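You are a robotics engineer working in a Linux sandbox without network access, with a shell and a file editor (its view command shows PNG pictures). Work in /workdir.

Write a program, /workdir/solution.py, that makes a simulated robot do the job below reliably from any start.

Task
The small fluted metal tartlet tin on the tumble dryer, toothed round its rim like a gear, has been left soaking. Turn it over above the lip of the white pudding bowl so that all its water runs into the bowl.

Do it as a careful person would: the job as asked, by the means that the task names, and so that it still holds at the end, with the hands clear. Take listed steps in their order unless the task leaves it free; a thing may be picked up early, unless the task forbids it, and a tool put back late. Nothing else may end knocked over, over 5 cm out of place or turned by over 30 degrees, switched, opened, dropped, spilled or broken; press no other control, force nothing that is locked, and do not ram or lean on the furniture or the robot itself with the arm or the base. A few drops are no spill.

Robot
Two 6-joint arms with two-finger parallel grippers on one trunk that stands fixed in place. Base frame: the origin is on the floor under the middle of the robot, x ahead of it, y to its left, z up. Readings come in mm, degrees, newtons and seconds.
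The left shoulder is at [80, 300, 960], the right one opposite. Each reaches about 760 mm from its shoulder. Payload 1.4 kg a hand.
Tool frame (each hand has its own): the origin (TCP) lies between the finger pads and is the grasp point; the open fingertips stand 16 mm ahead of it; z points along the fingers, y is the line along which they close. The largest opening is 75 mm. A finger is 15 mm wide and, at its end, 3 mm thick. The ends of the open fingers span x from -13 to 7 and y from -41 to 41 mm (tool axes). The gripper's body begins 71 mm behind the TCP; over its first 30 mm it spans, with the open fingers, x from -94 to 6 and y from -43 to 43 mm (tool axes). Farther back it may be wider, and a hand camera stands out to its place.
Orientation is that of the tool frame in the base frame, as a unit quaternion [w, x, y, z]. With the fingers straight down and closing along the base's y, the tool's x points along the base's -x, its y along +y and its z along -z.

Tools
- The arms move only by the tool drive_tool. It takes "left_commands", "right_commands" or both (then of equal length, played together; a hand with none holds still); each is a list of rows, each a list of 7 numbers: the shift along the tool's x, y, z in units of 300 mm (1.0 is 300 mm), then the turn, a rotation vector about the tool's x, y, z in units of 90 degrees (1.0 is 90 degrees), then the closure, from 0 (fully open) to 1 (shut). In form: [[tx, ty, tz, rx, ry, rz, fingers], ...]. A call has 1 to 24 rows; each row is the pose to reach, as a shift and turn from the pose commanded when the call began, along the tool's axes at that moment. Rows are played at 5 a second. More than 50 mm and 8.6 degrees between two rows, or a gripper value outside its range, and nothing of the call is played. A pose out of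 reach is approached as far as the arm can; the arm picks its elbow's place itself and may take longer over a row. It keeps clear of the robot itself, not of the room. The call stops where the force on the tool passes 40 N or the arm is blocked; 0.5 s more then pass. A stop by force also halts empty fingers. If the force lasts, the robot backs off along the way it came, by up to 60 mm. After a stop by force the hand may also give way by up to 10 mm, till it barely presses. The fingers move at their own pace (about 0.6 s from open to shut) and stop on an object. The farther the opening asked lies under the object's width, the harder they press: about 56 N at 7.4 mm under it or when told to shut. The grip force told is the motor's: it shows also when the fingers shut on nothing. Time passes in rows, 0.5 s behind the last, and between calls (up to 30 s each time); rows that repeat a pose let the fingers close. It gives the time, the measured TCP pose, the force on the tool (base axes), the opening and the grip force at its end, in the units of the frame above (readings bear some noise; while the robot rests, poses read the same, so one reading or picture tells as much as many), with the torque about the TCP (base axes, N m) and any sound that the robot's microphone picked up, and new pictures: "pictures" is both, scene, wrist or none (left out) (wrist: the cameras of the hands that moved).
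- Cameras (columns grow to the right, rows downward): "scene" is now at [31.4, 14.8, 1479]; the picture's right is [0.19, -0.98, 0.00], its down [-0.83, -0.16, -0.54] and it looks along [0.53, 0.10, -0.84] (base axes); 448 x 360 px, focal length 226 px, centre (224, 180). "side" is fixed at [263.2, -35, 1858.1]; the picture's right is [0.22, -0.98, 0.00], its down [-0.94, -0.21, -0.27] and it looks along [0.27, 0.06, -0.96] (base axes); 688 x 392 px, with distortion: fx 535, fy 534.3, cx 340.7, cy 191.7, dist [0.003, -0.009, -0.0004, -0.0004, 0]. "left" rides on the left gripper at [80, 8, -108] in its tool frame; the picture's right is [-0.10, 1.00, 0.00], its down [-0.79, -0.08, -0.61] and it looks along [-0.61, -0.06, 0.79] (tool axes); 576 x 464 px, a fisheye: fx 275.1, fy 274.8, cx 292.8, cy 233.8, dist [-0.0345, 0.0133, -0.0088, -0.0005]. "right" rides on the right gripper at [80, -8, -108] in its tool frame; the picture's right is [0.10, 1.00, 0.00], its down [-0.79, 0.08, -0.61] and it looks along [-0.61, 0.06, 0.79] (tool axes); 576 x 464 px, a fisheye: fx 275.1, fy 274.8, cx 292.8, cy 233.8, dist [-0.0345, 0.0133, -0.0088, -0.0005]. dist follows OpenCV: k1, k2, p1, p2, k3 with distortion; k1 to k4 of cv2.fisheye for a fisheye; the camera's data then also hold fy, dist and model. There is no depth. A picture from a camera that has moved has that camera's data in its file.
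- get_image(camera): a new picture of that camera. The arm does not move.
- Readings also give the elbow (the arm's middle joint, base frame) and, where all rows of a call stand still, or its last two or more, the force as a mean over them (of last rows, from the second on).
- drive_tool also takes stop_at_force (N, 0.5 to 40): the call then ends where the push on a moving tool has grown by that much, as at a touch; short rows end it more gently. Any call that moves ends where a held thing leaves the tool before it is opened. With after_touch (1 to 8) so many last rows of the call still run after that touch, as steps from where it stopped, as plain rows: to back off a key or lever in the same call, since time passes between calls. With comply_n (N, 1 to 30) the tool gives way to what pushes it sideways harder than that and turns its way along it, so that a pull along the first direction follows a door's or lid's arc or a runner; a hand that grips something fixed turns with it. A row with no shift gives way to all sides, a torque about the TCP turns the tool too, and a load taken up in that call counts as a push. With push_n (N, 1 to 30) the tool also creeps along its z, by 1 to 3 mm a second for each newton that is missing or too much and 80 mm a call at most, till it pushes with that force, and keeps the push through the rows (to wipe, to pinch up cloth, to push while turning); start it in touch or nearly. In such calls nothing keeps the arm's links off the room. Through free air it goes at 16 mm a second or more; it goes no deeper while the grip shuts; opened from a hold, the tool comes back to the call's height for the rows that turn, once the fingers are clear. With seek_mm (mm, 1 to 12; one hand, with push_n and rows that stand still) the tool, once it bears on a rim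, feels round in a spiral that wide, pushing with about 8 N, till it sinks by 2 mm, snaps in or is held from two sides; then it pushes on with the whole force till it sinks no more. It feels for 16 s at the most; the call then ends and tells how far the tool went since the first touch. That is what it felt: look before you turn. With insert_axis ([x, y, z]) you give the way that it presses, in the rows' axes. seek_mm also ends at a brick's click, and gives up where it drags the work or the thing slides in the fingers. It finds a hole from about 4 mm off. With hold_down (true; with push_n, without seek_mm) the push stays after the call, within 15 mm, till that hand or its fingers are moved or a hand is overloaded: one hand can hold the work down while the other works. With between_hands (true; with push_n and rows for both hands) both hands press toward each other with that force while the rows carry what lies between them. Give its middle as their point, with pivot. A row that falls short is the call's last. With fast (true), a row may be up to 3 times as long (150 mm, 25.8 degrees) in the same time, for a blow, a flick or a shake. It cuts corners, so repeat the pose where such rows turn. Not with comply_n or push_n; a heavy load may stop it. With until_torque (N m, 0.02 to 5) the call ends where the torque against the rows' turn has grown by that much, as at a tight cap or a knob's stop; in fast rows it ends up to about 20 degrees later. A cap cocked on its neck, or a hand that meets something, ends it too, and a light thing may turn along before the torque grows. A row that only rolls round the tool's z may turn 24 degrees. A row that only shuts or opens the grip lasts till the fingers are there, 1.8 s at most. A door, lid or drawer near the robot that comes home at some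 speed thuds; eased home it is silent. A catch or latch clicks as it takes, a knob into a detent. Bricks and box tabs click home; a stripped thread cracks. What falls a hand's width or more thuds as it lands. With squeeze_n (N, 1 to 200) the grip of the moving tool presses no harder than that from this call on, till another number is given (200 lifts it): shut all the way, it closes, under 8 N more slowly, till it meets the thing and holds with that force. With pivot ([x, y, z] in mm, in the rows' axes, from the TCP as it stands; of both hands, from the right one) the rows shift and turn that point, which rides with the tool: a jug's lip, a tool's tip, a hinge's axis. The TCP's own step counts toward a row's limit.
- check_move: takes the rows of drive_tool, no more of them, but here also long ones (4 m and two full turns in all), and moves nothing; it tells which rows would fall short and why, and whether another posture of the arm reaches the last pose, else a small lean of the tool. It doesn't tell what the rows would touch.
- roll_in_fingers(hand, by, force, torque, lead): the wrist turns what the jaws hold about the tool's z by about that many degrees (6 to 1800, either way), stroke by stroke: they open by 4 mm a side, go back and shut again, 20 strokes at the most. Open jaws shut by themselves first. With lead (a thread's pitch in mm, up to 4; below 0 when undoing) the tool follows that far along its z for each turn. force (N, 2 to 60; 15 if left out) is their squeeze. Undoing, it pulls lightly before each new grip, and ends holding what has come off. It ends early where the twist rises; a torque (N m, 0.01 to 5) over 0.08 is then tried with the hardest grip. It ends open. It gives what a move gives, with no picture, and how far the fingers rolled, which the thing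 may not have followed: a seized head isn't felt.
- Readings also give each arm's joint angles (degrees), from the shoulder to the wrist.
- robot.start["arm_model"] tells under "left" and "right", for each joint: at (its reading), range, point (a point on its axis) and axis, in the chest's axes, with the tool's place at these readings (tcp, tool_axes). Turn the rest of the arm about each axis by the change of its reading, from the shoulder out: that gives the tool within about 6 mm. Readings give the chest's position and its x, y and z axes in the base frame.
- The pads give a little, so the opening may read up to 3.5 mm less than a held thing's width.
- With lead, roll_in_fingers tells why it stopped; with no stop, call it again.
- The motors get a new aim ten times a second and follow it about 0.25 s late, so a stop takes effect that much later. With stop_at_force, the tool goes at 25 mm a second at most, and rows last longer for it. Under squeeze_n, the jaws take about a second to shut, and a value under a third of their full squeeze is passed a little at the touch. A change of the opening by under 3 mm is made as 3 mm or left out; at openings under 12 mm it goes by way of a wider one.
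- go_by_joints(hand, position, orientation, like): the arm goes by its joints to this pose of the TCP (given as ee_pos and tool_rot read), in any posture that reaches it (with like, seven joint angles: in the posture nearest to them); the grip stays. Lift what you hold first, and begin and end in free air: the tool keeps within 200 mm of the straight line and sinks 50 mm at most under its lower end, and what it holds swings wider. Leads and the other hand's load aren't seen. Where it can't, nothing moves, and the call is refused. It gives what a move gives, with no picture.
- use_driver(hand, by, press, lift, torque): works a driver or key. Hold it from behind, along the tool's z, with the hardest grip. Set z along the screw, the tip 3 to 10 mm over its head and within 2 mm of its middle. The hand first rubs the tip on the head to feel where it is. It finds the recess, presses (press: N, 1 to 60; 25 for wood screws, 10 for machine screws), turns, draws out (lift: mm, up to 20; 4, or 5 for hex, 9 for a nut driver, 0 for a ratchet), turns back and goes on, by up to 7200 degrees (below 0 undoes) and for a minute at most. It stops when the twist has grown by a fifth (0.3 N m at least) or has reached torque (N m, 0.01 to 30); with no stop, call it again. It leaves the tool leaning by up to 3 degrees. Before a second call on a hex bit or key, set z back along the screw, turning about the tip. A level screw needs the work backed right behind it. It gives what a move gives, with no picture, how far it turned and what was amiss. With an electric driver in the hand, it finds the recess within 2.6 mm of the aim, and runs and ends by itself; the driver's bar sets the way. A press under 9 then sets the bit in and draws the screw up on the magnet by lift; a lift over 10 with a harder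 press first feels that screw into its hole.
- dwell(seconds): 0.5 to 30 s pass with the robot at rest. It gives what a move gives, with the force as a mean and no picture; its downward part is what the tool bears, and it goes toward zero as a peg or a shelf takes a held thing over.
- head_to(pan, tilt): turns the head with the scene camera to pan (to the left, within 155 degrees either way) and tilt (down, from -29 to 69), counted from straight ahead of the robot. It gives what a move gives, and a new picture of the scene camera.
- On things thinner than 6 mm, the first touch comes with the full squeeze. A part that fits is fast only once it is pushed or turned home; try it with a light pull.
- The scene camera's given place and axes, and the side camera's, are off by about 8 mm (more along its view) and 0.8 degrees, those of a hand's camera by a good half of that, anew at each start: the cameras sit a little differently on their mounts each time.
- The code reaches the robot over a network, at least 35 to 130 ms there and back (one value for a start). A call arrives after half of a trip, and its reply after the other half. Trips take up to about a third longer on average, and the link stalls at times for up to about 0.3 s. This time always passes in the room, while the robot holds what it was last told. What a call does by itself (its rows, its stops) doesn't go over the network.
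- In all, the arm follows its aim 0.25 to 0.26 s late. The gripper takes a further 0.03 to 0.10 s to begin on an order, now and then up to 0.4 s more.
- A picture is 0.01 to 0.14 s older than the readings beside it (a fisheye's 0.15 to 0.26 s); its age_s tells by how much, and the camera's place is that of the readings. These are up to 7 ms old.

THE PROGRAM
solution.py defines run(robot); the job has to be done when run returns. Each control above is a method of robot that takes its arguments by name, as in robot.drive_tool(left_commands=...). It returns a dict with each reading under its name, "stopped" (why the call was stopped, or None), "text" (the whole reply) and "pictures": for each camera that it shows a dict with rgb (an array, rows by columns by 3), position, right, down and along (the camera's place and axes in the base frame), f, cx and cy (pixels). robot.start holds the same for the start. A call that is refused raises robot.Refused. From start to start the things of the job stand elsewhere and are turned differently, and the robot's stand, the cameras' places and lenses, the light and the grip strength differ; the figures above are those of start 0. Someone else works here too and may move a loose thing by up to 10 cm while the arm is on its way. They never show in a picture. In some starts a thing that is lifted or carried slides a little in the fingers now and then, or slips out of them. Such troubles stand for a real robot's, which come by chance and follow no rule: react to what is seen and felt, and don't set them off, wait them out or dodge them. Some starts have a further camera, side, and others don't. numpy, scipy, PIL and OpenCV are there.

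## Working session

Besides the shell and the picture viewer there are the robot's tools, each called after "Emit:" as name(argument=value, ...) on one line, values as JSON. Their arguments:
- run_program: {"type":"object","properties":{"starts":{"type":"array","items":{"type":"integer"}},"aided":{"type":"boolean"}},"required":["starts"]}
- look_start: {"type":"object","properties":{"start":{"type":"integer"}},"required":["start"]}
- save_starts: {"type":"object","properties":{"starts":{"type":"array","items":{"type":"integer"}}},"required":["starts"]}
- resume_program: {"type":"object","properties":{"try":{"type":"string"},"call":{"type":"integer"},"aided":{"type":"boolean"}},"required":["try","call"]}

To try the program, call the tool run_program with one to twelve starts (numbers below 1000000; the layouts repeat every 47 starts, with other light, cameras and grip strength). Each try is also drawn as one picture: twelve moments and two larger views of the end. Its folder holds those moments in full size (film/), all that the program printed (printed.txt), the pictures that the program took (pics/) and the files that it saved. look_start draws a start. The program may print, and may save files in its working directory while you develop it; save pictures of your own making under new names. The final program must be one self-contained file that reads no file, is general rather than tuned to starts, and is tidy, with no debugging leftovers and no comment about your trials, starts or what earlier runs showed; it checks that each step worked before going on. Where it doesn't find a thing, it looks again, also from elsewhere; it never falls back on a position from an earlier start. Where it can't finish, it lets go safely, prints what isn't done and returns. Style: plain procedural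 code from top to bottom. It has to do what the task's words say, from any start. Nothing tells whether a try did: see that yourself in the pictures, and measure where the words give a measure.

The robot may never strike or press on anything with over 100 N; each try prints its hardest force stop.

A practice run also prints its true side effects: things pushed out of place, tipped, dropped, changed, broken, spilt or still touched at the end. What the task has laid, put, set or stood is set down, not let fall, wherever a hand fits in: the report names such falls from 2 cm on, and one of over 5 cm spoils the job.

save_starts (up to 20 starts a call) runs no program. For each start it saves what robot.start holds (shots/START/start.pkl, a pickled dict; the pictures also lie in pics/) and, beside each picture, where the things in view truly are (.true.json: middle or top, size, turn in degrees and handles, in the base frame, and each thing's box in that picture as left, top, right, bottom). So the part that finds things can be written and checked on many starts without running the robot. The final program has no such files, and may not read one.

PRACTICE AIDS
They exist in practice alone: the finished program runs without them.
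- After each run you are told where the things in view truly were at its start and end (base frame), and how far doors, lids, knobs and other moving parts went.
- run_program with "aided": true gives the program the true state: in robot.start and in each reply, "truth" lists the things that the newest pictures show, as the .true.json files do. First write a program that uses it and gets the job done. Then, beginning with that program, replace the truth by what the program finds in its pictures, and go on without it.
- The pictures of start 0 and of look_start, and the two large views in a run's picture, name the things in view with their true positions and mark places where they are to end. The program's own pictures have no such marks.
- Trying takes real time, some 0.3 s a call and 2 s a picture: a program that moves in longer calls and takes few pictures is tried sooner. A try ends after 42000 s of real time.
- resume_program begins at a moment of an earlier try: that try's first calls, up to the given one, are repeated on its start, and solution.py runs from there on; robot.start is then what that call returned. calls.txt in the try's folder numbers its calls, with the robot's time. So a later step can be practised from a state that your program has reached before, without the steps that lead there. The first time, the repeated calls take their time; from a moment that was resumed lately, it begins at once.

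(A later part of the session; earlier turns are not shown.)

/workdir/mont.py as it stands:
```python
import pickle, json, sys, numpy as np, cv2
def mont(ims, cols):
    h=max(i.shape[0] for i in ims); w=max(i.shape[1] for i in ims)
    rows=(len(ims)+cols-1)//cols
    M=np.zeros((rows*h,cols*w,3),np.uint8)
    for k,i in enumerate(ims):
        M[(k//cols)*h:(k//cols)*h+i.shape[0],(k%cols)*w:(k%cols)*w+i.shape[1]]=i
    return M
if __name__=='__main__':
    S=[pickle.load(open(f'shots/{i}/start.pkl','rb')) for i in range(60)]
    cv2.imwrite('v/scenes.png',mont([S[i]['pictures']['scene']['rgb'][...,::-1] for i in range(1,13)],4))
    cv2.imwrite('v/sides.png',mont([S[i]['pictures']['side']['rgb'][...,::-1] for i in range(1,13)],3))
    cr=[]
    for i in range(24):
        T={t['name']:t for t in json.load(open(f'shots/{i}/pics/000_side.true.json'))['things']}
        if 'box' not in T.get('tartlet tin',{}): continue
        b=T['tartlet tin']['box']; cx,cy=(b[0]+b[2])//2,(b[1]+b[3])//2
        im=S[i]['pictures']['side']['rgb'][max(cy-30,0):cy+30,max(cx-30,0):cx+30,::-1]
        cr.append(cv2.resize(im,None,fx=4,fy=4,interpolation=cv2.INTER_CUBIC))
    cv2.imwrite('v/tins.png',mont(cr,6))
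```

View /workdir/v/m.png

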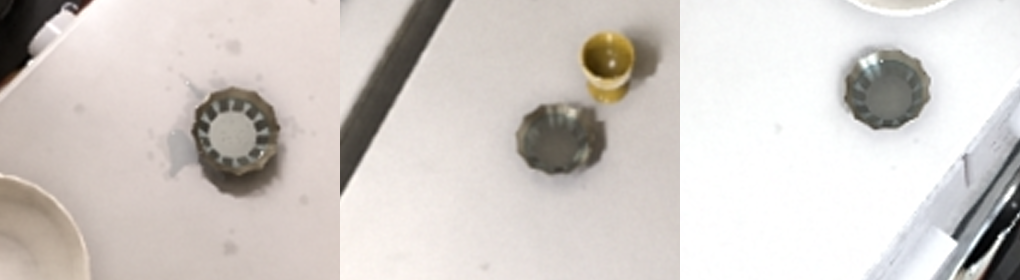

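```bash
cd /workdir && ls && cat build.sh && wc -l p*.py && cat p4_move.py
```

```text
__pycache__
build.sh
cam.py
cands.pkl
data.py
dev.py
e1.py
e10.py
e11.py
e2.py
e3.py
e4.py
e5.py
e6.py
e7.py
e8.py
e9.py
ends.py
fit.py
kin.py
lib0.py
mk_tins.py
mont.py
old
old2
old3
old4
ov.py
p1_geom.py
p2_see.py
p2b_scene.py
p2c_wrist.py
p3_plan.py
p4_move.py
p5_job.py
pics
pools.pkl
prog.py
reach.py
rect.py
res0.pkl
res1.pkl
runs
scenes.pkl
shots
sm.py
solution.py
start0
t1.py
t10.py
t11.py
t12.py
t13.py
t14.py
t15.py
t16.py
t17.py
t18.py
t19.py
t2.py
t20.py
t21.py
t22.py
t23.py
t24.py
t25.py
t26.py
t27.py
t28.py
t29.py
t3.py
t30.py
t31.py
t32.py
t33.py
t34.py
t35.py
t36.py
t37.py
t38.py
t39.py
t4.py
t40.py
t41.py
t42.py
t43.py
t44.py
t45.py
t46.py
t47.py
t5.py
t6.py
t7.py
t8.py
t9.py
tab.py
tins.pkl
tins_new.pkl
tins_side.pkl
tips.py
tl.py
v
xp.sh
#!/bin/bash
# build.sh      -> development build (logs notes.txt, log.pkl);  build.sh final -> clean program
cd /workdir; cat p1_geom.py p2_see.py p2b_scene.py p2c_wrist.py p3_plan.py p4_move.py p5_job.py > prog.py
if [ "$1" = final ]; then grep -v '^ *note(' prog.py > solution.py; else cat prog.py dev.py > solution.py; fi
python -m py_compile solution.py && wc -l solution.py
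   54 p1_geom.py
   45 p2_see.py
   88 p2b_scene.py
  139 p2c_wrist.py
  206 p3_plan.py
  148 p4_move.py
  332 p5_job.py
 1012 prog.py
 2024 total


# ---------------------------------------------------------------- moving an arm

SOFT, FIRM = 3, 56  # squeezes in newtons; the soft one also shuts the fingers slowly
ROW_LIMITS = (49.5, 8.5)


def read_pose(reply, hand):
    w, x, y, z = reply[hand + "_tool_rot"]
    return np.array(reply[hand + "_ee_pos"], float), Rotation.from_quat([x, y, z, w]).as_matrix()


def new_arm(robot, hand):
    """What is known of one arm."""
    position, axes = read_pose(robot.start, hand)
    return {
        "robot": robot, "hand": hand, "shoulder": np.array([60.0, 300.0 * SIDE[hand], 960.0]),
        "reply": robot.start, "command": (position, axes), "closure": 0.0,
        "camera": moved_camera(robot.start["pictures"][hand], -axes.T @ position, axes.T),  # in the tool frame
        "offset": np.zeros(3), "lean": np.eye(3), "leans": [],  # from the readings to where the hand truly is
        "hold": None,  # pose of the held tin in the tool frame
        "least_depth": -4.5,  # how far under the rim the TCP has to stay
        "too_steep": 90,  # pitch from which on a grip doesn't reach the bowl
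        "dropped": False,
    }


def measured(arm):
    position, axes = read_pose(arm["reply"], arm["hand"])
    return position + arm["offset"], axes @ arm["lean"]


def commanded(arm):
    return arm["command"][0] + arm["offset"], arm["command"][1] @ arm["lean"]


def finger_gap(arm):
    return arm["reply"][arm["hand"] + "_finger_gap"]


def gripping(arm):
    return arm["closure"] == 1 and 0.7 < finger_gap(arm) < 15


def drive(arm, poses, **options):
    """Play poses in one call, short of full stretch, where the arm sways. Raises RuntimeError on a stop or a lost tin."""
    start, start_axes = arm["command"]
    moves = [np.zeros(6)]
    for position, axes in poses:
        command = within_reach(arm, position, axes, 2.5) - arm["offset"], axes @ arm["lean"].T
        move = np.r_[(command[0] - start) @ start_axes, turn_between(start_axes, command[1]) @ start_axes]
        parts = 1 + int(np.max(np.linalg.norm((move - moves[-1]).reshape(2, 3), axis=1) / ROW_LIMITS))
        moves.extend(np.linspace(moves[-1], move, parts + 1)[1:])
    rows = [[*(move / np.repeat([300, 90], 3)).tolist(), arm["closure"]] for move in moves[1:]]
    try:
        arm["reply"] = arm["robot"].drive_tool(**{arm["hand"] + "_commands": rows}, **options)
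    except arm["robot"].Refused as refusal:
        raise RuntimeError(f"a move was refused: {refusal}")
    arm["command"] = read_pose(arm["reply"], arm["hand"]) if arm["reply"]["stopped"] else command
    if arm["hold"] is not None and not gripping(arm):
        arm.update(hold=None, dropped=True)
        raise RuntimeError("the tin slipped out of the fingers")
    if arm["reply"]["stopped"]:
        raise RuntimeError(f"a move was stopped: {arm['reply']['stopped']}")


def glide(arm, position, axes, pace):
    """Command a straight move that starts and ends softly, at a mean of `pace` mm a row."""
    start, start_axes = commanded(arm)
    spin = turn_between(start_axes, axes)
    rows = int(max(1, np.ceil(np.linalg.norm(position - start) / pace), np.ceil(np.linalg.norm(spin) / min(5, pace / 4))))
    calls = -(-rows // 24)
    for call in range(calls):
        eased = (1 - np.cos(np.linspace(0, np.pi, -(-rows // calls) + 1)[1:])) / 2
        drive(arm, [(start + share * (position - start), turn(share * spin) @ start_axes) for share in (call + eased) / calls])


def led(arm, position, axes):
    """The command for a pose that keeps the present lead over the soft, sticking joints, within bounds."""
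    (now, now_axes), (aim, aim_axes) = measured(arm), commanded(arm)
    spin = turn_between(now_axes, aim_axes)
    return position + np.clip(aim - now, -22, 22), turn(spin * min(1, 9 / (np.linalg.norm(spin) + 1e-9))) @ axes


def trim(arm, position, axes, tolerance, pace=8):
    """Bring the measured pose to a nearby pose, or as near to it as the arm reaches."""
    position = within_reach(arm, position, axes, 3)
    for _ in range(5):
        now, now_axes = measured(arm)
        if abs(position - now).max() < tolerance and np.linalg.norm(turn_between(now_axes, axes)) < tolerance * 0.7:
            break
        glide(arm, *led(arm, position, axes), pace)


def travel(arm, position, axes, pace, tolerance=4):
    glide(arm, position, axes, pace)
    trim(arm, position, axes, tolerance)


def work_fingers(arm, opening, squeeze):
    arm["closure"] = 1 - opening / 75
    drive(arm, [commanded(arm)] * 4, squeeze_n=squeeze)


def rise(arm, height, axes, pace):
    """Take the hand up to a height, and in towards the shoulder if it is near the end of its reach."""
    trim(arm, within_reach(arm, np.r_[measured(arm)[0][:2], height], axes, 16), axes, 5, pace)


def park(arm):
    """Lift the empty hand clear, open it and take it to the side, out of the head camera's way."""
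    position, axes = measured(arm)
    if position[2] < 985:
        rise(arm, 1000, axes, 20)
    arm["closure"] = 0.0
    glide(arm, np.array([400.0, 400.0 * SIDE[arm["hand"]], 1060.0]), hand_axes(10 * SIDE[arm["hand"]], 45), 30)


def hand_picture(arm):
    """A new picture of the hand camera, with the camera's pose in the tool frame."""
    return dict(arm["camera"], rgb=arm["robot"].get_image(camera=arm["hand"])["pictures"][arm["hand"]]["rgb"])


def correct_mount(arm):
    """Correct the hand camera's place by where the open fingers appear, if they show clearly."""
    seen = fit_mount(hand_picture(arm))
    if seen:
        arm["camera"] = moved_camera(arm["camera"], -seen[1].T @ seen[0], seen[1].T)


def sight(arm, look, centre, axes, span):
    """Pose of the tin's rim or the bowl's lip by the hand camera, or None. Far from the guess, it has to show more plainly."""
    picture = hand_picture(arm)
    in_front = finger_shapes(finger_gap(arm))
    if look is BOWL_LOOK:
        in_front.append(TIN_SHAPE @ arm["hold"][1].T + arm["hold"][0])
    place, axes, share = locate(moved_camera(picture, *measured(arm)), look, centre, axes, span, cover(picture, in_front))
    return (place, axes) if share > (0.56 if np.linalg.norm(place - centre) < 35 else 0.72) else None


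def align(arm, seen, tin):
    """Correct the arm's readings so that the tin, as its camera saw it, lies at `tin` and stands level."""
    position, axes = measured(arm)
    upright = turn(np.degrees(np.cross(seen[1][:, 2], UP)))
    arm["leans"].append(turn_between(np.eye(3), arm["lean"] @ axes.T @ upright @ axes))
    arm["lean"] = turn(np.median(arm["leans"], 0))
    arm["offset"] = arm["offset"] + tin - position - measured(arm)[1] @ axes.T @ (seen[0] - position)
```

```bash
cd /workdir && cat p5_job.py && cat e11.py && cat t45.py && cat t47.py
```

```text
# ---------------------------------------------------------------- the steps of the job

def look_round(robot):
    """Survey the top, turning the head to other views if the things don't show clearly. None if they don't show at all."""
    best = None
    for pan, tilt in ((-3, 48), (-15, 55), (10, 42)):
        world = survey(robot.head_to(pan=pan, tilt=tilt)["pictures"]["scene"])
        if world and (best is None or world["clearness"] > best["clearness"]):
            best = world
        if best and best["clearness"] > 0.73:
            break
    return best


def look_for_changes(robot, world):
    """Add things that have come in the way since the survey, and follow the bowl if it has been moved."""
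    camera = robot.get_image(camera="scene")["pictures"]["scene"]
    world["clutter"] = np.r_[world["clutter"], spot_clutter(camera, world["area"])]
    bowl, clearness = lip_near(camera, world["bowl"], 120)
    if clearness > max(0.8, lip_near(camera, world["bowl"], 20)[1] + 0.2):
        world["bowl"] = bowl


def confirm_tin(arm, world, grip):
    """Look at the tin from above and correct the arm's readings by it. False if the survey has to be made again."""
    position, axes = grip_pose(world["tin"], (grip[0], 40, grip[2]), *STATIONS[0])
    travel(arm, within_reach(arm, position, axes, 16), axes, 25)
    seen = sight(arm, TIN_LOOK, world["tin"], np.eye(3), 70)
    arm["leans"] = []
    if seen is None:
        arm.update(offset=np.zeros(3), lean=np.eye(3))
        return False
    align(arm, seen, world["tin"])
    return np.hypot(*(seen[0] - world["tin"])[:2]) < 18


def approach(arm, tin, grip):
    """Lower one finger into the tin and the other outside its wall, looking again at each station."""
    work_fingers(arm, PINCH_OPENING, FIRM)
    travel(arm, *grip_pose(tin, grip, *STATIONS[0]), 20, 6)
    for up, back in STATIONS[1:]:
        trim(arm, *grip_pose(tin, grip, up, back), 4 if up > 60 else 2)
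        seen = sight(arm, TIN_LOOK, tin, np.eye(3), 50 if back else 30)
        if seen is None or np.linalg.norm(seen[0] - tin) > 16:
            raise RuntimeError("the tin isn't where it was seen")
        align(arm, seen, tin)
    trim(arm, *grip_pose(tin, grip, *STATIONS[-1]), 2.5)
    trim(arm, *grip_pose(tin, grip), 1.5, 5)
    miss = turn([0, 0, -grip[0]]) @ (measured(arm)[0] - grip_pose(tin, grip)[0])
    note("miss", miss)
    if np.any(abs(miss) > [12, 7, 6]):
        raise RuntimeError("the fingers didn't get round the tin's wall")


def measure_hold(arm):
    """Measure how the tin lies in the fingers. A fit that doesn't have its wall between them is passed over."""
    position, axes = measured(arm)
    centre, pose = position + axes @ arm["hold"][0], axes @ arm["hold"][1]
    seen = sight(arm, TIN_LOOK, centre, pose, 30)
    if seen and abs(np.linalg.norm(seen[0] - position) - WALL_RADIUS) < 9:
        swung = np.linalg.norm(turn_between(pose, seen[1])) > 5
        arm["hold"] = axes.T @ (seen[0] - position), axes.T @ (seen[1] if swung else pose)
    note("hold", np.array([np.linalg.norm(arm["hold"][0]), arm["hold"][0] @ arm["hold"][1][:, 2]]), "tilt", tilt_of(arm["hold"], axes), finger_gap(arm))


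def check_hold(arm):
    """Measure the hold, and raise RuntimeError if too little of the wall is left in it. From the next grip, less will do."""
    measure_hold(arm)
    if arm["hold"][0] @ arm["hold"][1][:, 2] < arm["least_depth"]:
        arm["least_depth"] = max(arm["least_depth"] - 2, -8.5)
        raise RuntimeError("the tin has slid to the fingertips")


def let_go(arm):
    """Open the fingers and draw them up out of the tin."""
    arm["hold"] = None
    work_fingers(arm, PINCH_OPENING, SOFT)
    position, axes = measured(arm)
    glide(arm, *led(arm, position + 70 * up_the_wall(axes) - 10 * heading(facing(axes)[0]), axes), 10)


def shut_on_wall(arm):
    """Shut softly, so that the water doesn't slop as the tin settles between the fingers, and then firmly."""
    work_fingers(arm, 0, SOFT)
    note("soft", finger_gap(arm), arm["reply"][arm["hand"] + "_grasp_force"])
    work_fingers(arm, 0, FIRM)
    if arm["reply"][arm["hand"] + "_grasp_force"] < 0.75 * FIRM:
        note("weak", finger_gap(arm), arm["reply"][arm["hand"] + "_grasp_force"])
        work_fingers(arm, finger_gap(arm) + 4, FIRM)
        work_fingers(arm, 0, FIRM)
    note("firm", finger_gap(arm), arm["reply"][arm["hand"] + "_grasp_force"])
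    if not gripping(arm):
        raise RuntimeError("the fingers shut beside the tin's wall")


def pinch(arm, world, grip):
    """Take the tin by its wall, if possible by a flat of it rather than by a corner. Gives the grip."""
    for tries_left in (2, 1, 0):
        approach(arm, world["tin"], grip)
        shut_on_wall(arm)
        cost, other_grip = best_grip(world, arm, world["tin"], *grip[1:], shun=grip[0])
        note("grip", finger_gap(arm), cost, other_grip)
        if finger_gap(arm) < 3.5 or not tries_left or cost > 220:
            break
        let_go(arm)
        grip = other_grip
    position, axes = measured(arm)
    arm["hold"] = planned_hold(*grip[1:])[0], axes.T
    return grip


def level_pose(arm, place, yaw):
    """Pose that holds the tin level with its rim's middle at a place."""
    x, y, z = arm["hold"][1][:, 2]
    axes = hand_axes(yaw, np.degrees(np.arcsin(-z)), np.degrees(np.arctan2(y, -x)))
    return place - axes @ arm["hold"][0], axes


def carry(arm, world, place, yaw, watch):
    """Take the tin, level, to a place: up till all things are cleared, across, and down.

    Before each stage `watch` (measure_hold or check_hold) looks how the tin then lies in the fingers.
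    """
    for stage in ("up", "across", "down"):
        watch(arm)
        start, start_axes = measured(arm)
        start_axes = level_pose(arm, start, facing(start_axes)[0])[1]
        position, axes = level_pose(arm, place, yaw)
        spin, points = turn_between(start_axes, axes), held_points(arm["hold"])
        way = [((start + share * (position - start)) * [1, 1, 0], turn(share * spin) @ start_axes)
               for share in np.linspace(0, 1, 25)]
        height = max(position[2], *(30 - headroom(world, points, pose, 30) for pose in way))
        if np.hypot(*(position - start)[:2]) > 70:
            height = max(height, TOP + CLUTTER_HEIGHT + 20 - (points @ axes[2]).min())
        if stage == "down":
            trim(arm, position, axes, 3)
        elif height > start[2] + 10 or tilt_of(arm["hold"], measured(arm)[1]) > 5:
            rise(arm, max(height, start[2]), start_axes, 10)
        if stage == "across":
            travel(arm, within_reach(arm, np.r_[position[:2], height], axes, 8), axes, 12)


def free_place(arm, world, wanted, yaw):
    """The place nearest to the wanted one that is clear of other things, well on the top and easy to reach."""
    look_for_changes(arm["robot"], world)
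    points = held_points(arm["hold"])

    def cost(place):
        pose = level_pose(arm, place, yaw)
        x, y, _ = place - world["corner"]
        crowding = sum(extra for berth, extra in ((24, 15), (16, 25), (8, 100)) if headroom(world, points, pose, berth) < -6)
        overhang = max(0, 42 - x, y + 42, 42 - TOP_WIDTH - y)
        return np.linalg.norm(place - wanted) + crowding + 6 * overhang + 2 * max(0, 22 - reach_left(arm, *pose)[0])

    return min(wanted + grid(range(-60, 61, 10), range(-60, 61, 10), [0]), key=cost)


def has_landed(heights):
    """Whether a hand that is lowered step by step has stopped sinking. The higher it stops, the longer it has to stand."""
    return any(len(heights) > steps and heights[-1 - steps] - heights[-1] < 3 and heights[-1] < highest
               for steps, highest in ((3, 12), (6, 25)))


def set_down(arm, world, place, yaw):
    """Lower the tin till the top takes it, and let go."""
    place = free_place(arm, world, place, yaw)
    note("place", place - world["tin"])
    carry(arm, world, place + 40 * UP, yaw, measure_hold)
    measure_hold(arm)
    position, axes = level_pose(arm, place, yaw)
    glide(arm, *led(arm, position + 18 * UP, axes), 6)
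    heights = [measured(arm)[0][2] - position[2]]
    while not has_landed(heights):
        if len(heights) > 20:
            raise RuntimeError("the tin didn't come to rest on the top")
        aim, aim_axes = commanded(arm)
        drive(arm, [(aim - 3 * UP, aim_axes)])
        heights.append(measured(arm)[0][2] - position[2])
    note("down", np.array(heights))
    aim, aim_axes = commanded(arm)
    drive(arm, [(aim + 8 * UP, aim_axes)])
    let_go(arm)


def measure_bowl(arm, world, span):
    """Measure the bowl's lip with the hand camera. True if it is within `span` of where it was thought to be."""
    seen = sight(arm, BOWL_LOOK, world["bowl"], np.eye(3), span)
    if seen is None or np.linalg.norm(seen[0] - world["bowl"]) > span:
        return False
    world["bowl"] = seen[0]
    return True


def pour_poses(arm, world, pitch):
    """The poses of the pour, for the tin as it now lies in the fingers."""
    check_hold(arm)
    poses = plan_pour(world, arm)
    if poses is None:
        arm["too_steep"] = pitch
        raise RuntimeError("the bowl is out of reach with this grip")
    return poses


def stand_off(arm, world, swing):
    """Hold the tin short of the bowl and higher than its lip, swung outwards about the shoulder by an angle."""
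    shoulder, swing = arm["shoulder"] + arm["offset"], swing * SIDE[arm["hand"]]
    yaw = bearing(arm, world["bowl"]) + swing
    place = (shoulder + turn([0, 0, swing]) @ (world["bowl"] - shoulder) - 110 * heading(yaw)) * [1, 1, 0]
    yaw -= 20 * np.sign(arm["hold"][0][1])
    position, axes = level_pose(arm, place, yaw)
    place[2] = LIP_LEVEL + 45 - position[2] - (held_points(arm["hold"]) @ axes[2]).min()
    carry(arm, world, place, yaw, check_hold)


def go_over_bowl(arm, world, pitch):
    position, axes = pour_poses(arm, world, pitch)[0]
    carry(arm, world, position + axes @ arm["hold"][0], facing(axes)[0], check_hold)


def reach_bowl(arm, world, pitch):
    """Take the tin over the bowl, which the hand camera measures from a little way off and again from above it.

    Where it can't, as in glaring light, the arm swings out of the way and the head camera looks for the bowl.
    """
    for _ in range(3):
        surveyed = world["bowl"]
        stand_off(arm, world, 0)
        if measure_bowl(arm, world, 135):
            go_over_bowl(arm, world, pitch)
            if measure_bowl(arm, world, 25):
                return
        stand_off(arm, world, 30)
        bowl, clearness = lip_near(arm["robot"].get_image(camera="scene")["pictures"]["scene"], surveyed, 120)
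        note("head look", bowl - surveyed, clearness, world["clearness"])
        if clearness < world["clearness"] - 0.15:
            break
        world["bowl"] = bowl
        if np.linalg.norm(bowl - surveyed) < 10:
            go_over_bowl(arm, world, pitch)
            return
    raise RuntimeError("the bowl isn't where it was seen")


def pour(arm, world, poses):
    """Tip the tin slowly over the bowl, turn it over, let it drain and turn it back."""
    trim(arm, *poses[0], 3)
    for first in range(1, len(poses), 6):
        drive(arm, [led(arm, *pose) for pose in poses[first:first + 6]])
    trim(arm, *poses[-1], 5)
    arm["robot"].dwell(seconds=2)
    world["emptied"] = tilt_of(arm["hold"], measured(arm)[1]) > 80
    note("tilt", tilt_of(arm["hold"], measured(arm)[1]), tilt_of(arm["hold"], poses[-1][1]))
    back = poses[::-1]
    for first in range(1, len(back), 20):
        drive(arm, [(position + 10 * UP, axes) for position, axes in back[first:first + 20]])


def handle_tin(arms, arm, world, grip):
    """Pick the tin up and either empty it and stand it back, or stand it where a second grip reaches the bowl."""
    if not confirm_tin(arm, world, grip):
        return
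    look_for_changes(arm["robot"], world)
    plan = plan_move(world, arms)
    if not plan or plan[0] is not arm:
        return
    _, grip, relay = plan
    yaw, pitch, side = pinch(arm, world, grip)
    check_hold(arm)
    position, axes = measured(arm)
    rise(arm, position[2] + 30, axes, 5)
    if relay is None:
        reach_bowl(arm, world, pitch)
        pour(arm, world, pour_poses(arm, world, pitch))
        set_down(arm, world, world["tin"], yaw)
    else:
        set_down(arm, world, relay, best_grip(world, arm, relay, pitch, side)[1][0])


def withdraw(arm, world=None, yaw=None):
    """Stand the tin back if it is still held, draw the fingers out of it if they are in it, and park the hand."""
    for attempt in range(4):
        try:
            if arm["hold"] is not None:
                set_down(arm, world, world["tin"] - 25 * attempt * heading(yaw), yaw)
            elif arm["closure"] > 0 and measured(arm)[0][2] < RIM_LEVEL + 40:
                let_go(arm)
            park(arm)
            return
        except RuntimeError as trouble:
            print("Trouble:", trouble)


def report(arms, first, last, emptied):
    """Say how the job stands, by the first and the last survey."""
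    if any(arm["dropped"] for arm in arms):
        print("The tin slipped out of the fingers on the way; water may have been spilt.")
    if any(arm["hold"] is not None for arm in arms):
        print("Not done: the tin couldn't be set down" + ("." if emptied else ", and it isn't emptied."))
    elif not emptied:
        print("Not done: the tin isn't emptied;", "no way of doing it worked." if last else "it or the bowl isn't to be seen.")
    elif last is None:
        print("Not sure: the tin was turned over above the bowl, but the two aren't seen standing on the dryer.")
    elif last["shade"] < first["shade"] + 0.04:
        print("Not sure: the tin was turned over above the bowl, but no water is seen in the bowl.")
    else:
        print("Done: the water is in the bowl, and the empty tin stands on the dryer.")


def run(robot):
    arms = [new_arm(robot, hand) for hand in SIDE]
    for arm in arms:
        withdraw(arm)
        correct_mount(arm)
    first = world = look_round(robot)
    emptied = False
    for _ in range(12):
        plan = world and plan_move(world, arms)
        if not plan:
            break
        arm, grip, _ = plan
        try:
            handle_tin(arms, arm, world, grip)
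        except RuntimeError as trouble:
            print("Trouble:", trouble)
        withdraw(arm, world, grip[0])
        emptied = world.get("emptied", False)
        world = look_round(robot)
        if emptied or arm["hold"] is not None:
            break
    report(arms, first, world, emptied)
# pinch test bed (aided): soft then firm squeeze at many phases
_TXT=open('notes.txt','w')
_N=[]
def note(*a): _N.append(' '.join(map(str,a)))
def thing(r,name): return [x for x in r.get('truth',[]) if x['name']==name][0]
def state(arm):
    r=arm['robot'].get_image(camera=arm['hand']); t=thing(r,'tartlet tin'); return np.r_[t['centre'],t['yaw'],t['tilt']]
def run(robot):
    arms=[new_arm(robot,h) for h in SIDE]
    for arm in arms: withdraw(arm); correct_mount(arm)
    world=look_round(robot); arm,grip,_=plan_move(world,arms); confirm_tin(arm,world,grip)
    for k in range(NP):
        g=(grip[0]+OFFS[k%len(OFFS)],*grip[1:])
        try: approach(arm,world['tin'],g)
        except RuntimeError as e:
            print(e,file=_TXT); park(arm); world=look_round(robot); confirm_tin(arm,world,grip); continue
        a=measured(arm)[1]; out=-g[2]*a[:,1]; oy=np.degrees(np.arctan2(out[1],out[0])); s0=state(arm)
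        line='%2d yaw %4.0f phase %3.0f'%(k,g[0],(oy-s0[3]+30)%60-30)
        _N.clear(); shut_on_wall(arm); line+=' '+' '.join(_N)+' '+str((state(arm)-s0).astype(int)).replace('  ',' ')
        print(line,file=_TXT,flush=True)
        let_go(arm)
    park(arm); robot.get_image(camera='side' if 'side' in robot.start['pictures'] else 'scene')
NP,OFFS=9,(0,-10,-20,-4,-24,-14,4)
# python t45.py RUNDIR HAND n n n ... : wrist pictures (rotated), cropped
import sys,cv2,glob,numpy as np,json
from mont import mont
d,hand=sys.argv[1:3]; ims=[]
for n in sys.argv[3:]:
    f='%s/pics/%03d_%s.png'%(d,int(n),hand); im=cv2.imread(f)[::-1,::-1].copy()
    im=cv2.resize(im[130:464,88:488],(400,334),interpolation=cv2.INTER_AREA)
    cv2.putText(im,n,(4,18),0,0.7,(0,0,255),2); ims.append(im)
cv2.imwrite('v/m.png',mont(ims,4))
for f in ('p1_geom',): exec(open(f+'.py').read())
import pickle,glob,sys
for d in sorted(glob.glob('runs/'+sys.argv[1]+'*')):
    L=pickle.load(open(d+'/log.pkl','rb')); last=None
    def tin(o): return next((x for x in o.get('truth',[]) if x['name']=='tartlet tin'),None) if isinstance(o,dict) else None
    for i,(n,st,k,o) in enumerate(L):
        if n=='drive_tool' and 'pinch' in st and 'work_fingers' in st and 'approach' not in st and 'let_go' not in st:
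            h='left' if 'left_commands' in k else 'right'; w,x,y,z=o[h+'_tool_rot']; a=Rotation.from_quat([x,y,z,w]).as_matrix()
            t=tin(o) or next(tin(e[3]) for e in L[i:] if tin(e[3]))
            oy=np.degrees(np.arctan2(-a[1,1],-a[0,1]))
            print(d[-3:],'%.0f'%o['time'],k['squeeze_n'],o[h+'_finger_gap'],o[h+'_grasp_force'],'phase %.0f'%((oy-t['yaw'])%60),'tilt',t['tilt'],t['foot_top_z'],o[h+'_ee_pos'][2])
```

```bash
cd /workdir && ls runs | tail -20; cat runs/045_start225/notes.txt; ls runs/045_start225/pics; cat runs/045_start225/calls.txt | head -150 | cut -c1-160
```

```text
037_start229
037_start231
037_start232
037_start233
037_start234
038_start225
039_start225
040_start225
040_start226
041_start225
042_start225
043_start225
043_start232
044_start205
044_start226
044_start231
044_start234
045_start225
045_start231
045_start234
 0 yaw   32 phase  19 soft 6.2 6.3 firm 4.8 54.6 [ 4 3 1 -2 4]
 1 yaw   22 phase  11 soft 8.7 7.4 weak 8.7 7.8 firm 7.3 55.3 [6 3 1 4 5]
 2 yaw   12 phase  -4 soft 2.8 6.2 firm 2.2 54.8 [ 6 5 0 24 2]
 3 yaw   28 phase -12 soft 5.3 7.2 firm 4.5 55.2 [2 2 0 8 0]
 4 yaw    8 phase  20 soft 8.1 6.4 weak 8.1 6.0 firm 6.7 55.2 [6 3 1 7 4]
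 5 yaw   18 phase  23 soft 2.5 7.2 firm 1.7 55.6 [ 5 5 1 -7 3]
 6 yaw   36 phase -12 soft 2.5 6.9 firm 1.7 55.2 [ 5 6 0 17 1]
 7 yaw   32 phase  26 soft 2.2 18.1 weak 2.2 18.5 firm 1.7 54.7 [ 4 4 0 -5 2]
 8 yaw   22 phase  21 soft 2.5 19.2 weak 2.5 19.0 firm 1.7 55.0 [ 7  4  0 -11  2]
000_left.json
000_left.png
000_right.json
000_right.png
000_scene.json
000_scene.png
000_side.json
000_side.png
003_left.json
003_left.png
007_right.json
007_right.png
008_scene.json
008_scene.png
010_right.json
010_right.png
016_right.json
016_right.png
020_right.json
020_right.png
022_right.json
022_right.png
029_right.json
029_right.png
033_right.json
033_right.png
043_right.json
043_right.png
046_right.json
046_right.png
051_right.json
051_right.png
057_right.json
057_right.png
063_right.json
063_right.png
073_right.json
073_right.png
076_right.json
076_right.png
080_right.json
080_right.png
082_right.json
082_right.png
086_right.json
086_right.png
095_right.json
095_right.png
098_right.json
098_right.png
101_right.json
101_right.png
110_right.json
110_right.png
114_right.json
114_right.png
122_right.json
122_right.png
126_right.json
126_right.png
130_right.json
130_right.png
133_right.json
133_right.png
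139_right.json
139_right.png
148_right.json
148_right.png
153_right.json
153_right.png
156_right.json
156_right.png
162_right.json
162_right.png
165_right.json
165_right.png
173_right.json
173_right.png
176_right.json
176_right.png
179_right.json
179_right.png
186_right.json
186_right.png
190_right.json
190_right.png
198_right.json
198_right.png
201_right.json
201_right.png
203_right.json
203_right.png
207_right.json
207_right.png
213_right.json
213_right.png
222_right.json
222_right.png
225_right.json
225_right.png
227_right.json
227_right.png
234_right.json
234_right.png
239_right.json
239_right.png
245_side.json
245_side.png
1 1.8 s drive_tool
2 4.5 s drive_tool
3 4.5 s get_image
4 6.3 s drive_tool
5 8.9 s drive_tool
6 9.0 s get_image
7 10.4 s head_to
8 14.4 s drive_tool
9 14.5 s get_image
10 16.8 s drive_tool
11 17.7 s drive_tool
12 19.3 s drive_tool
13 20.2 s drive_tool
14 20.2 s get_image
15 22.4 s drive_tool
16 23.2 s drive_tool
17 23.3 s get_image
18 25.6 s drive_tool
19 25.6 s get_image
20 26.9 s drive_tool
21 27.7 s drive_tool
22 28.4 s drive_tool
23 29.8 s drive_tool
24 30.8 s drive_tool
25 30.9 s get_image
26 33.4 s drive_tool
27 34.8 s drive_tool
28 34.9 s get_image
29 36.5 s drive_tool
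30 38.6 s drive_tool
31 40.0 s drive_tool
32 41.4 s drive_tool
33 42.2 s drive_tool
34 43.7 s drive_tool
35 44.7 s drive_tool
36 44.8 s get_image
37 46.8 s drive_tool
38 47.6 s drive_tool
39 47.6 s get_image
40 50.0 s drive_tool
41 50.7 s drive_tool
42 51.5 s drive_tool
43 51.6 s get_image
44 52.8 s drive_tool
45 53.6 s drive_tool
46 55.0 s drive_tool
47 56.0 s drive_tool
48 56.0 s get_image
49 58.4 s drive_tool
50 59.8 s drive_tool
51 61.2 s drive_tool
52 62.7 s drive_tool
53 62.8 s get_image
54 64.4 s drive_tool
55 66.6 s drive_tool
56 68.0 s drive_tool
57 69.3 s drive_tool
58 70.3 s drive_tool
59 71.9 s drive_tool
60 72.9 s drive_tool
61 73.0 s get_image
62 75.2 s drive_tool
63 76.0 s drive_tool
64 76.0 s get_image
65 78.4 s drive_tool
66 79.1 s drive_tool
67 79.2 s get_image
68 81.1 s drive_tool
69 81.2 s get_image
70 84.3 s drive_tool
71 85.6 s drive_tool
72 85.7 s get_image
73 87.3 s drive_tool
74 89.5 s drive_tool
75 90.8 s drive_tool
76 92.2 s drive_tool
77 93.8 s drive_tool
78 94.6 s drive_tool
79 94.6 s get_image
80 96.7 s drive_tool
81 97.5 s drive_tool
82 97.5 s get_image
83 100.0 s drive_tool
84 100.0 s get_image
85 101.3 s drive_tool
86 102.1 s drive_tool
87 102.9 s drive_tool
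88 104.3 s drive_tool
89 105.5 s drive_tool
90 106.2 s drive_tool
91 107.0 s drive_tool
92 107.1 s get_image
93 109.7 s drive_tool
94 111.0 s drive_tool
95 111.1 s get_image
96 112.7 s drive_tool
97 114.9 s drive_tool
98 116.2 s drive_tool
99 117.8 s drive_tool
100 119.4 s drive_tool
101 120.2 s drive_tool
102 120.2 s get_image
103 122.5 s drive_tool
104 123.2 s drive_tool
105 124.0 s drive_tool
106 124.1 s get_image
107 126.5 s drive_tool
108 127.3 s drive_tool
109 127.3 s get_image
110 129.2 s drive_tool
111 130.0 s drive_tool
112 130.1 s get_image
113 132.3 s drive_tool
114 133.7 s drive_tool
115 135.0 s drive_tool
116 136.6 s drive_tool
117 136.7 s get_image
118 138.2 s drive_tool
119 140.4 s drive_tool
120 141.8 s drive_tool
121 143.2 s drive_tool
122 144.8 s drive_tool
123 145.7 s drive_tool
124 146.5 s drive_tool
125 146.6 s get_image
126 148.7 s drive_tool
127 149.4 s drive_tool
128 150.4 s drive_tool
129 150.5 s get_image
130 153.1 s drive_tool
131 153.9 s drive_tool
132 153.9 s get_image
133 155.3 s drive_tool
134 156.1 s drive_tool
135 157.5 s drive_tool
136 158.5 s drive_tool
137 158.6 s get_image
138 161.7 s drive_tool
139 163.0 s drive_tool
140 163.1 s get_image
141 164.7 s drive_tool
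142 166.8 s drive_tool
143 168.2 s drive_tool
144 169.6 s drive_tool
145 171.2 s drive_tool
146 172.0 s drive_tool
147 172.0 s get_image
148 174.1 s drive_tool
149 175.0 s drive_tool
150 175.0 s get_image
```

```bash
cd /workdir && python t45.py runs/045_start225 right 29 33 57 63 82 86 110 114 133 139 162 165 186 190 207 213 234 239
```

```text
(no output)
```

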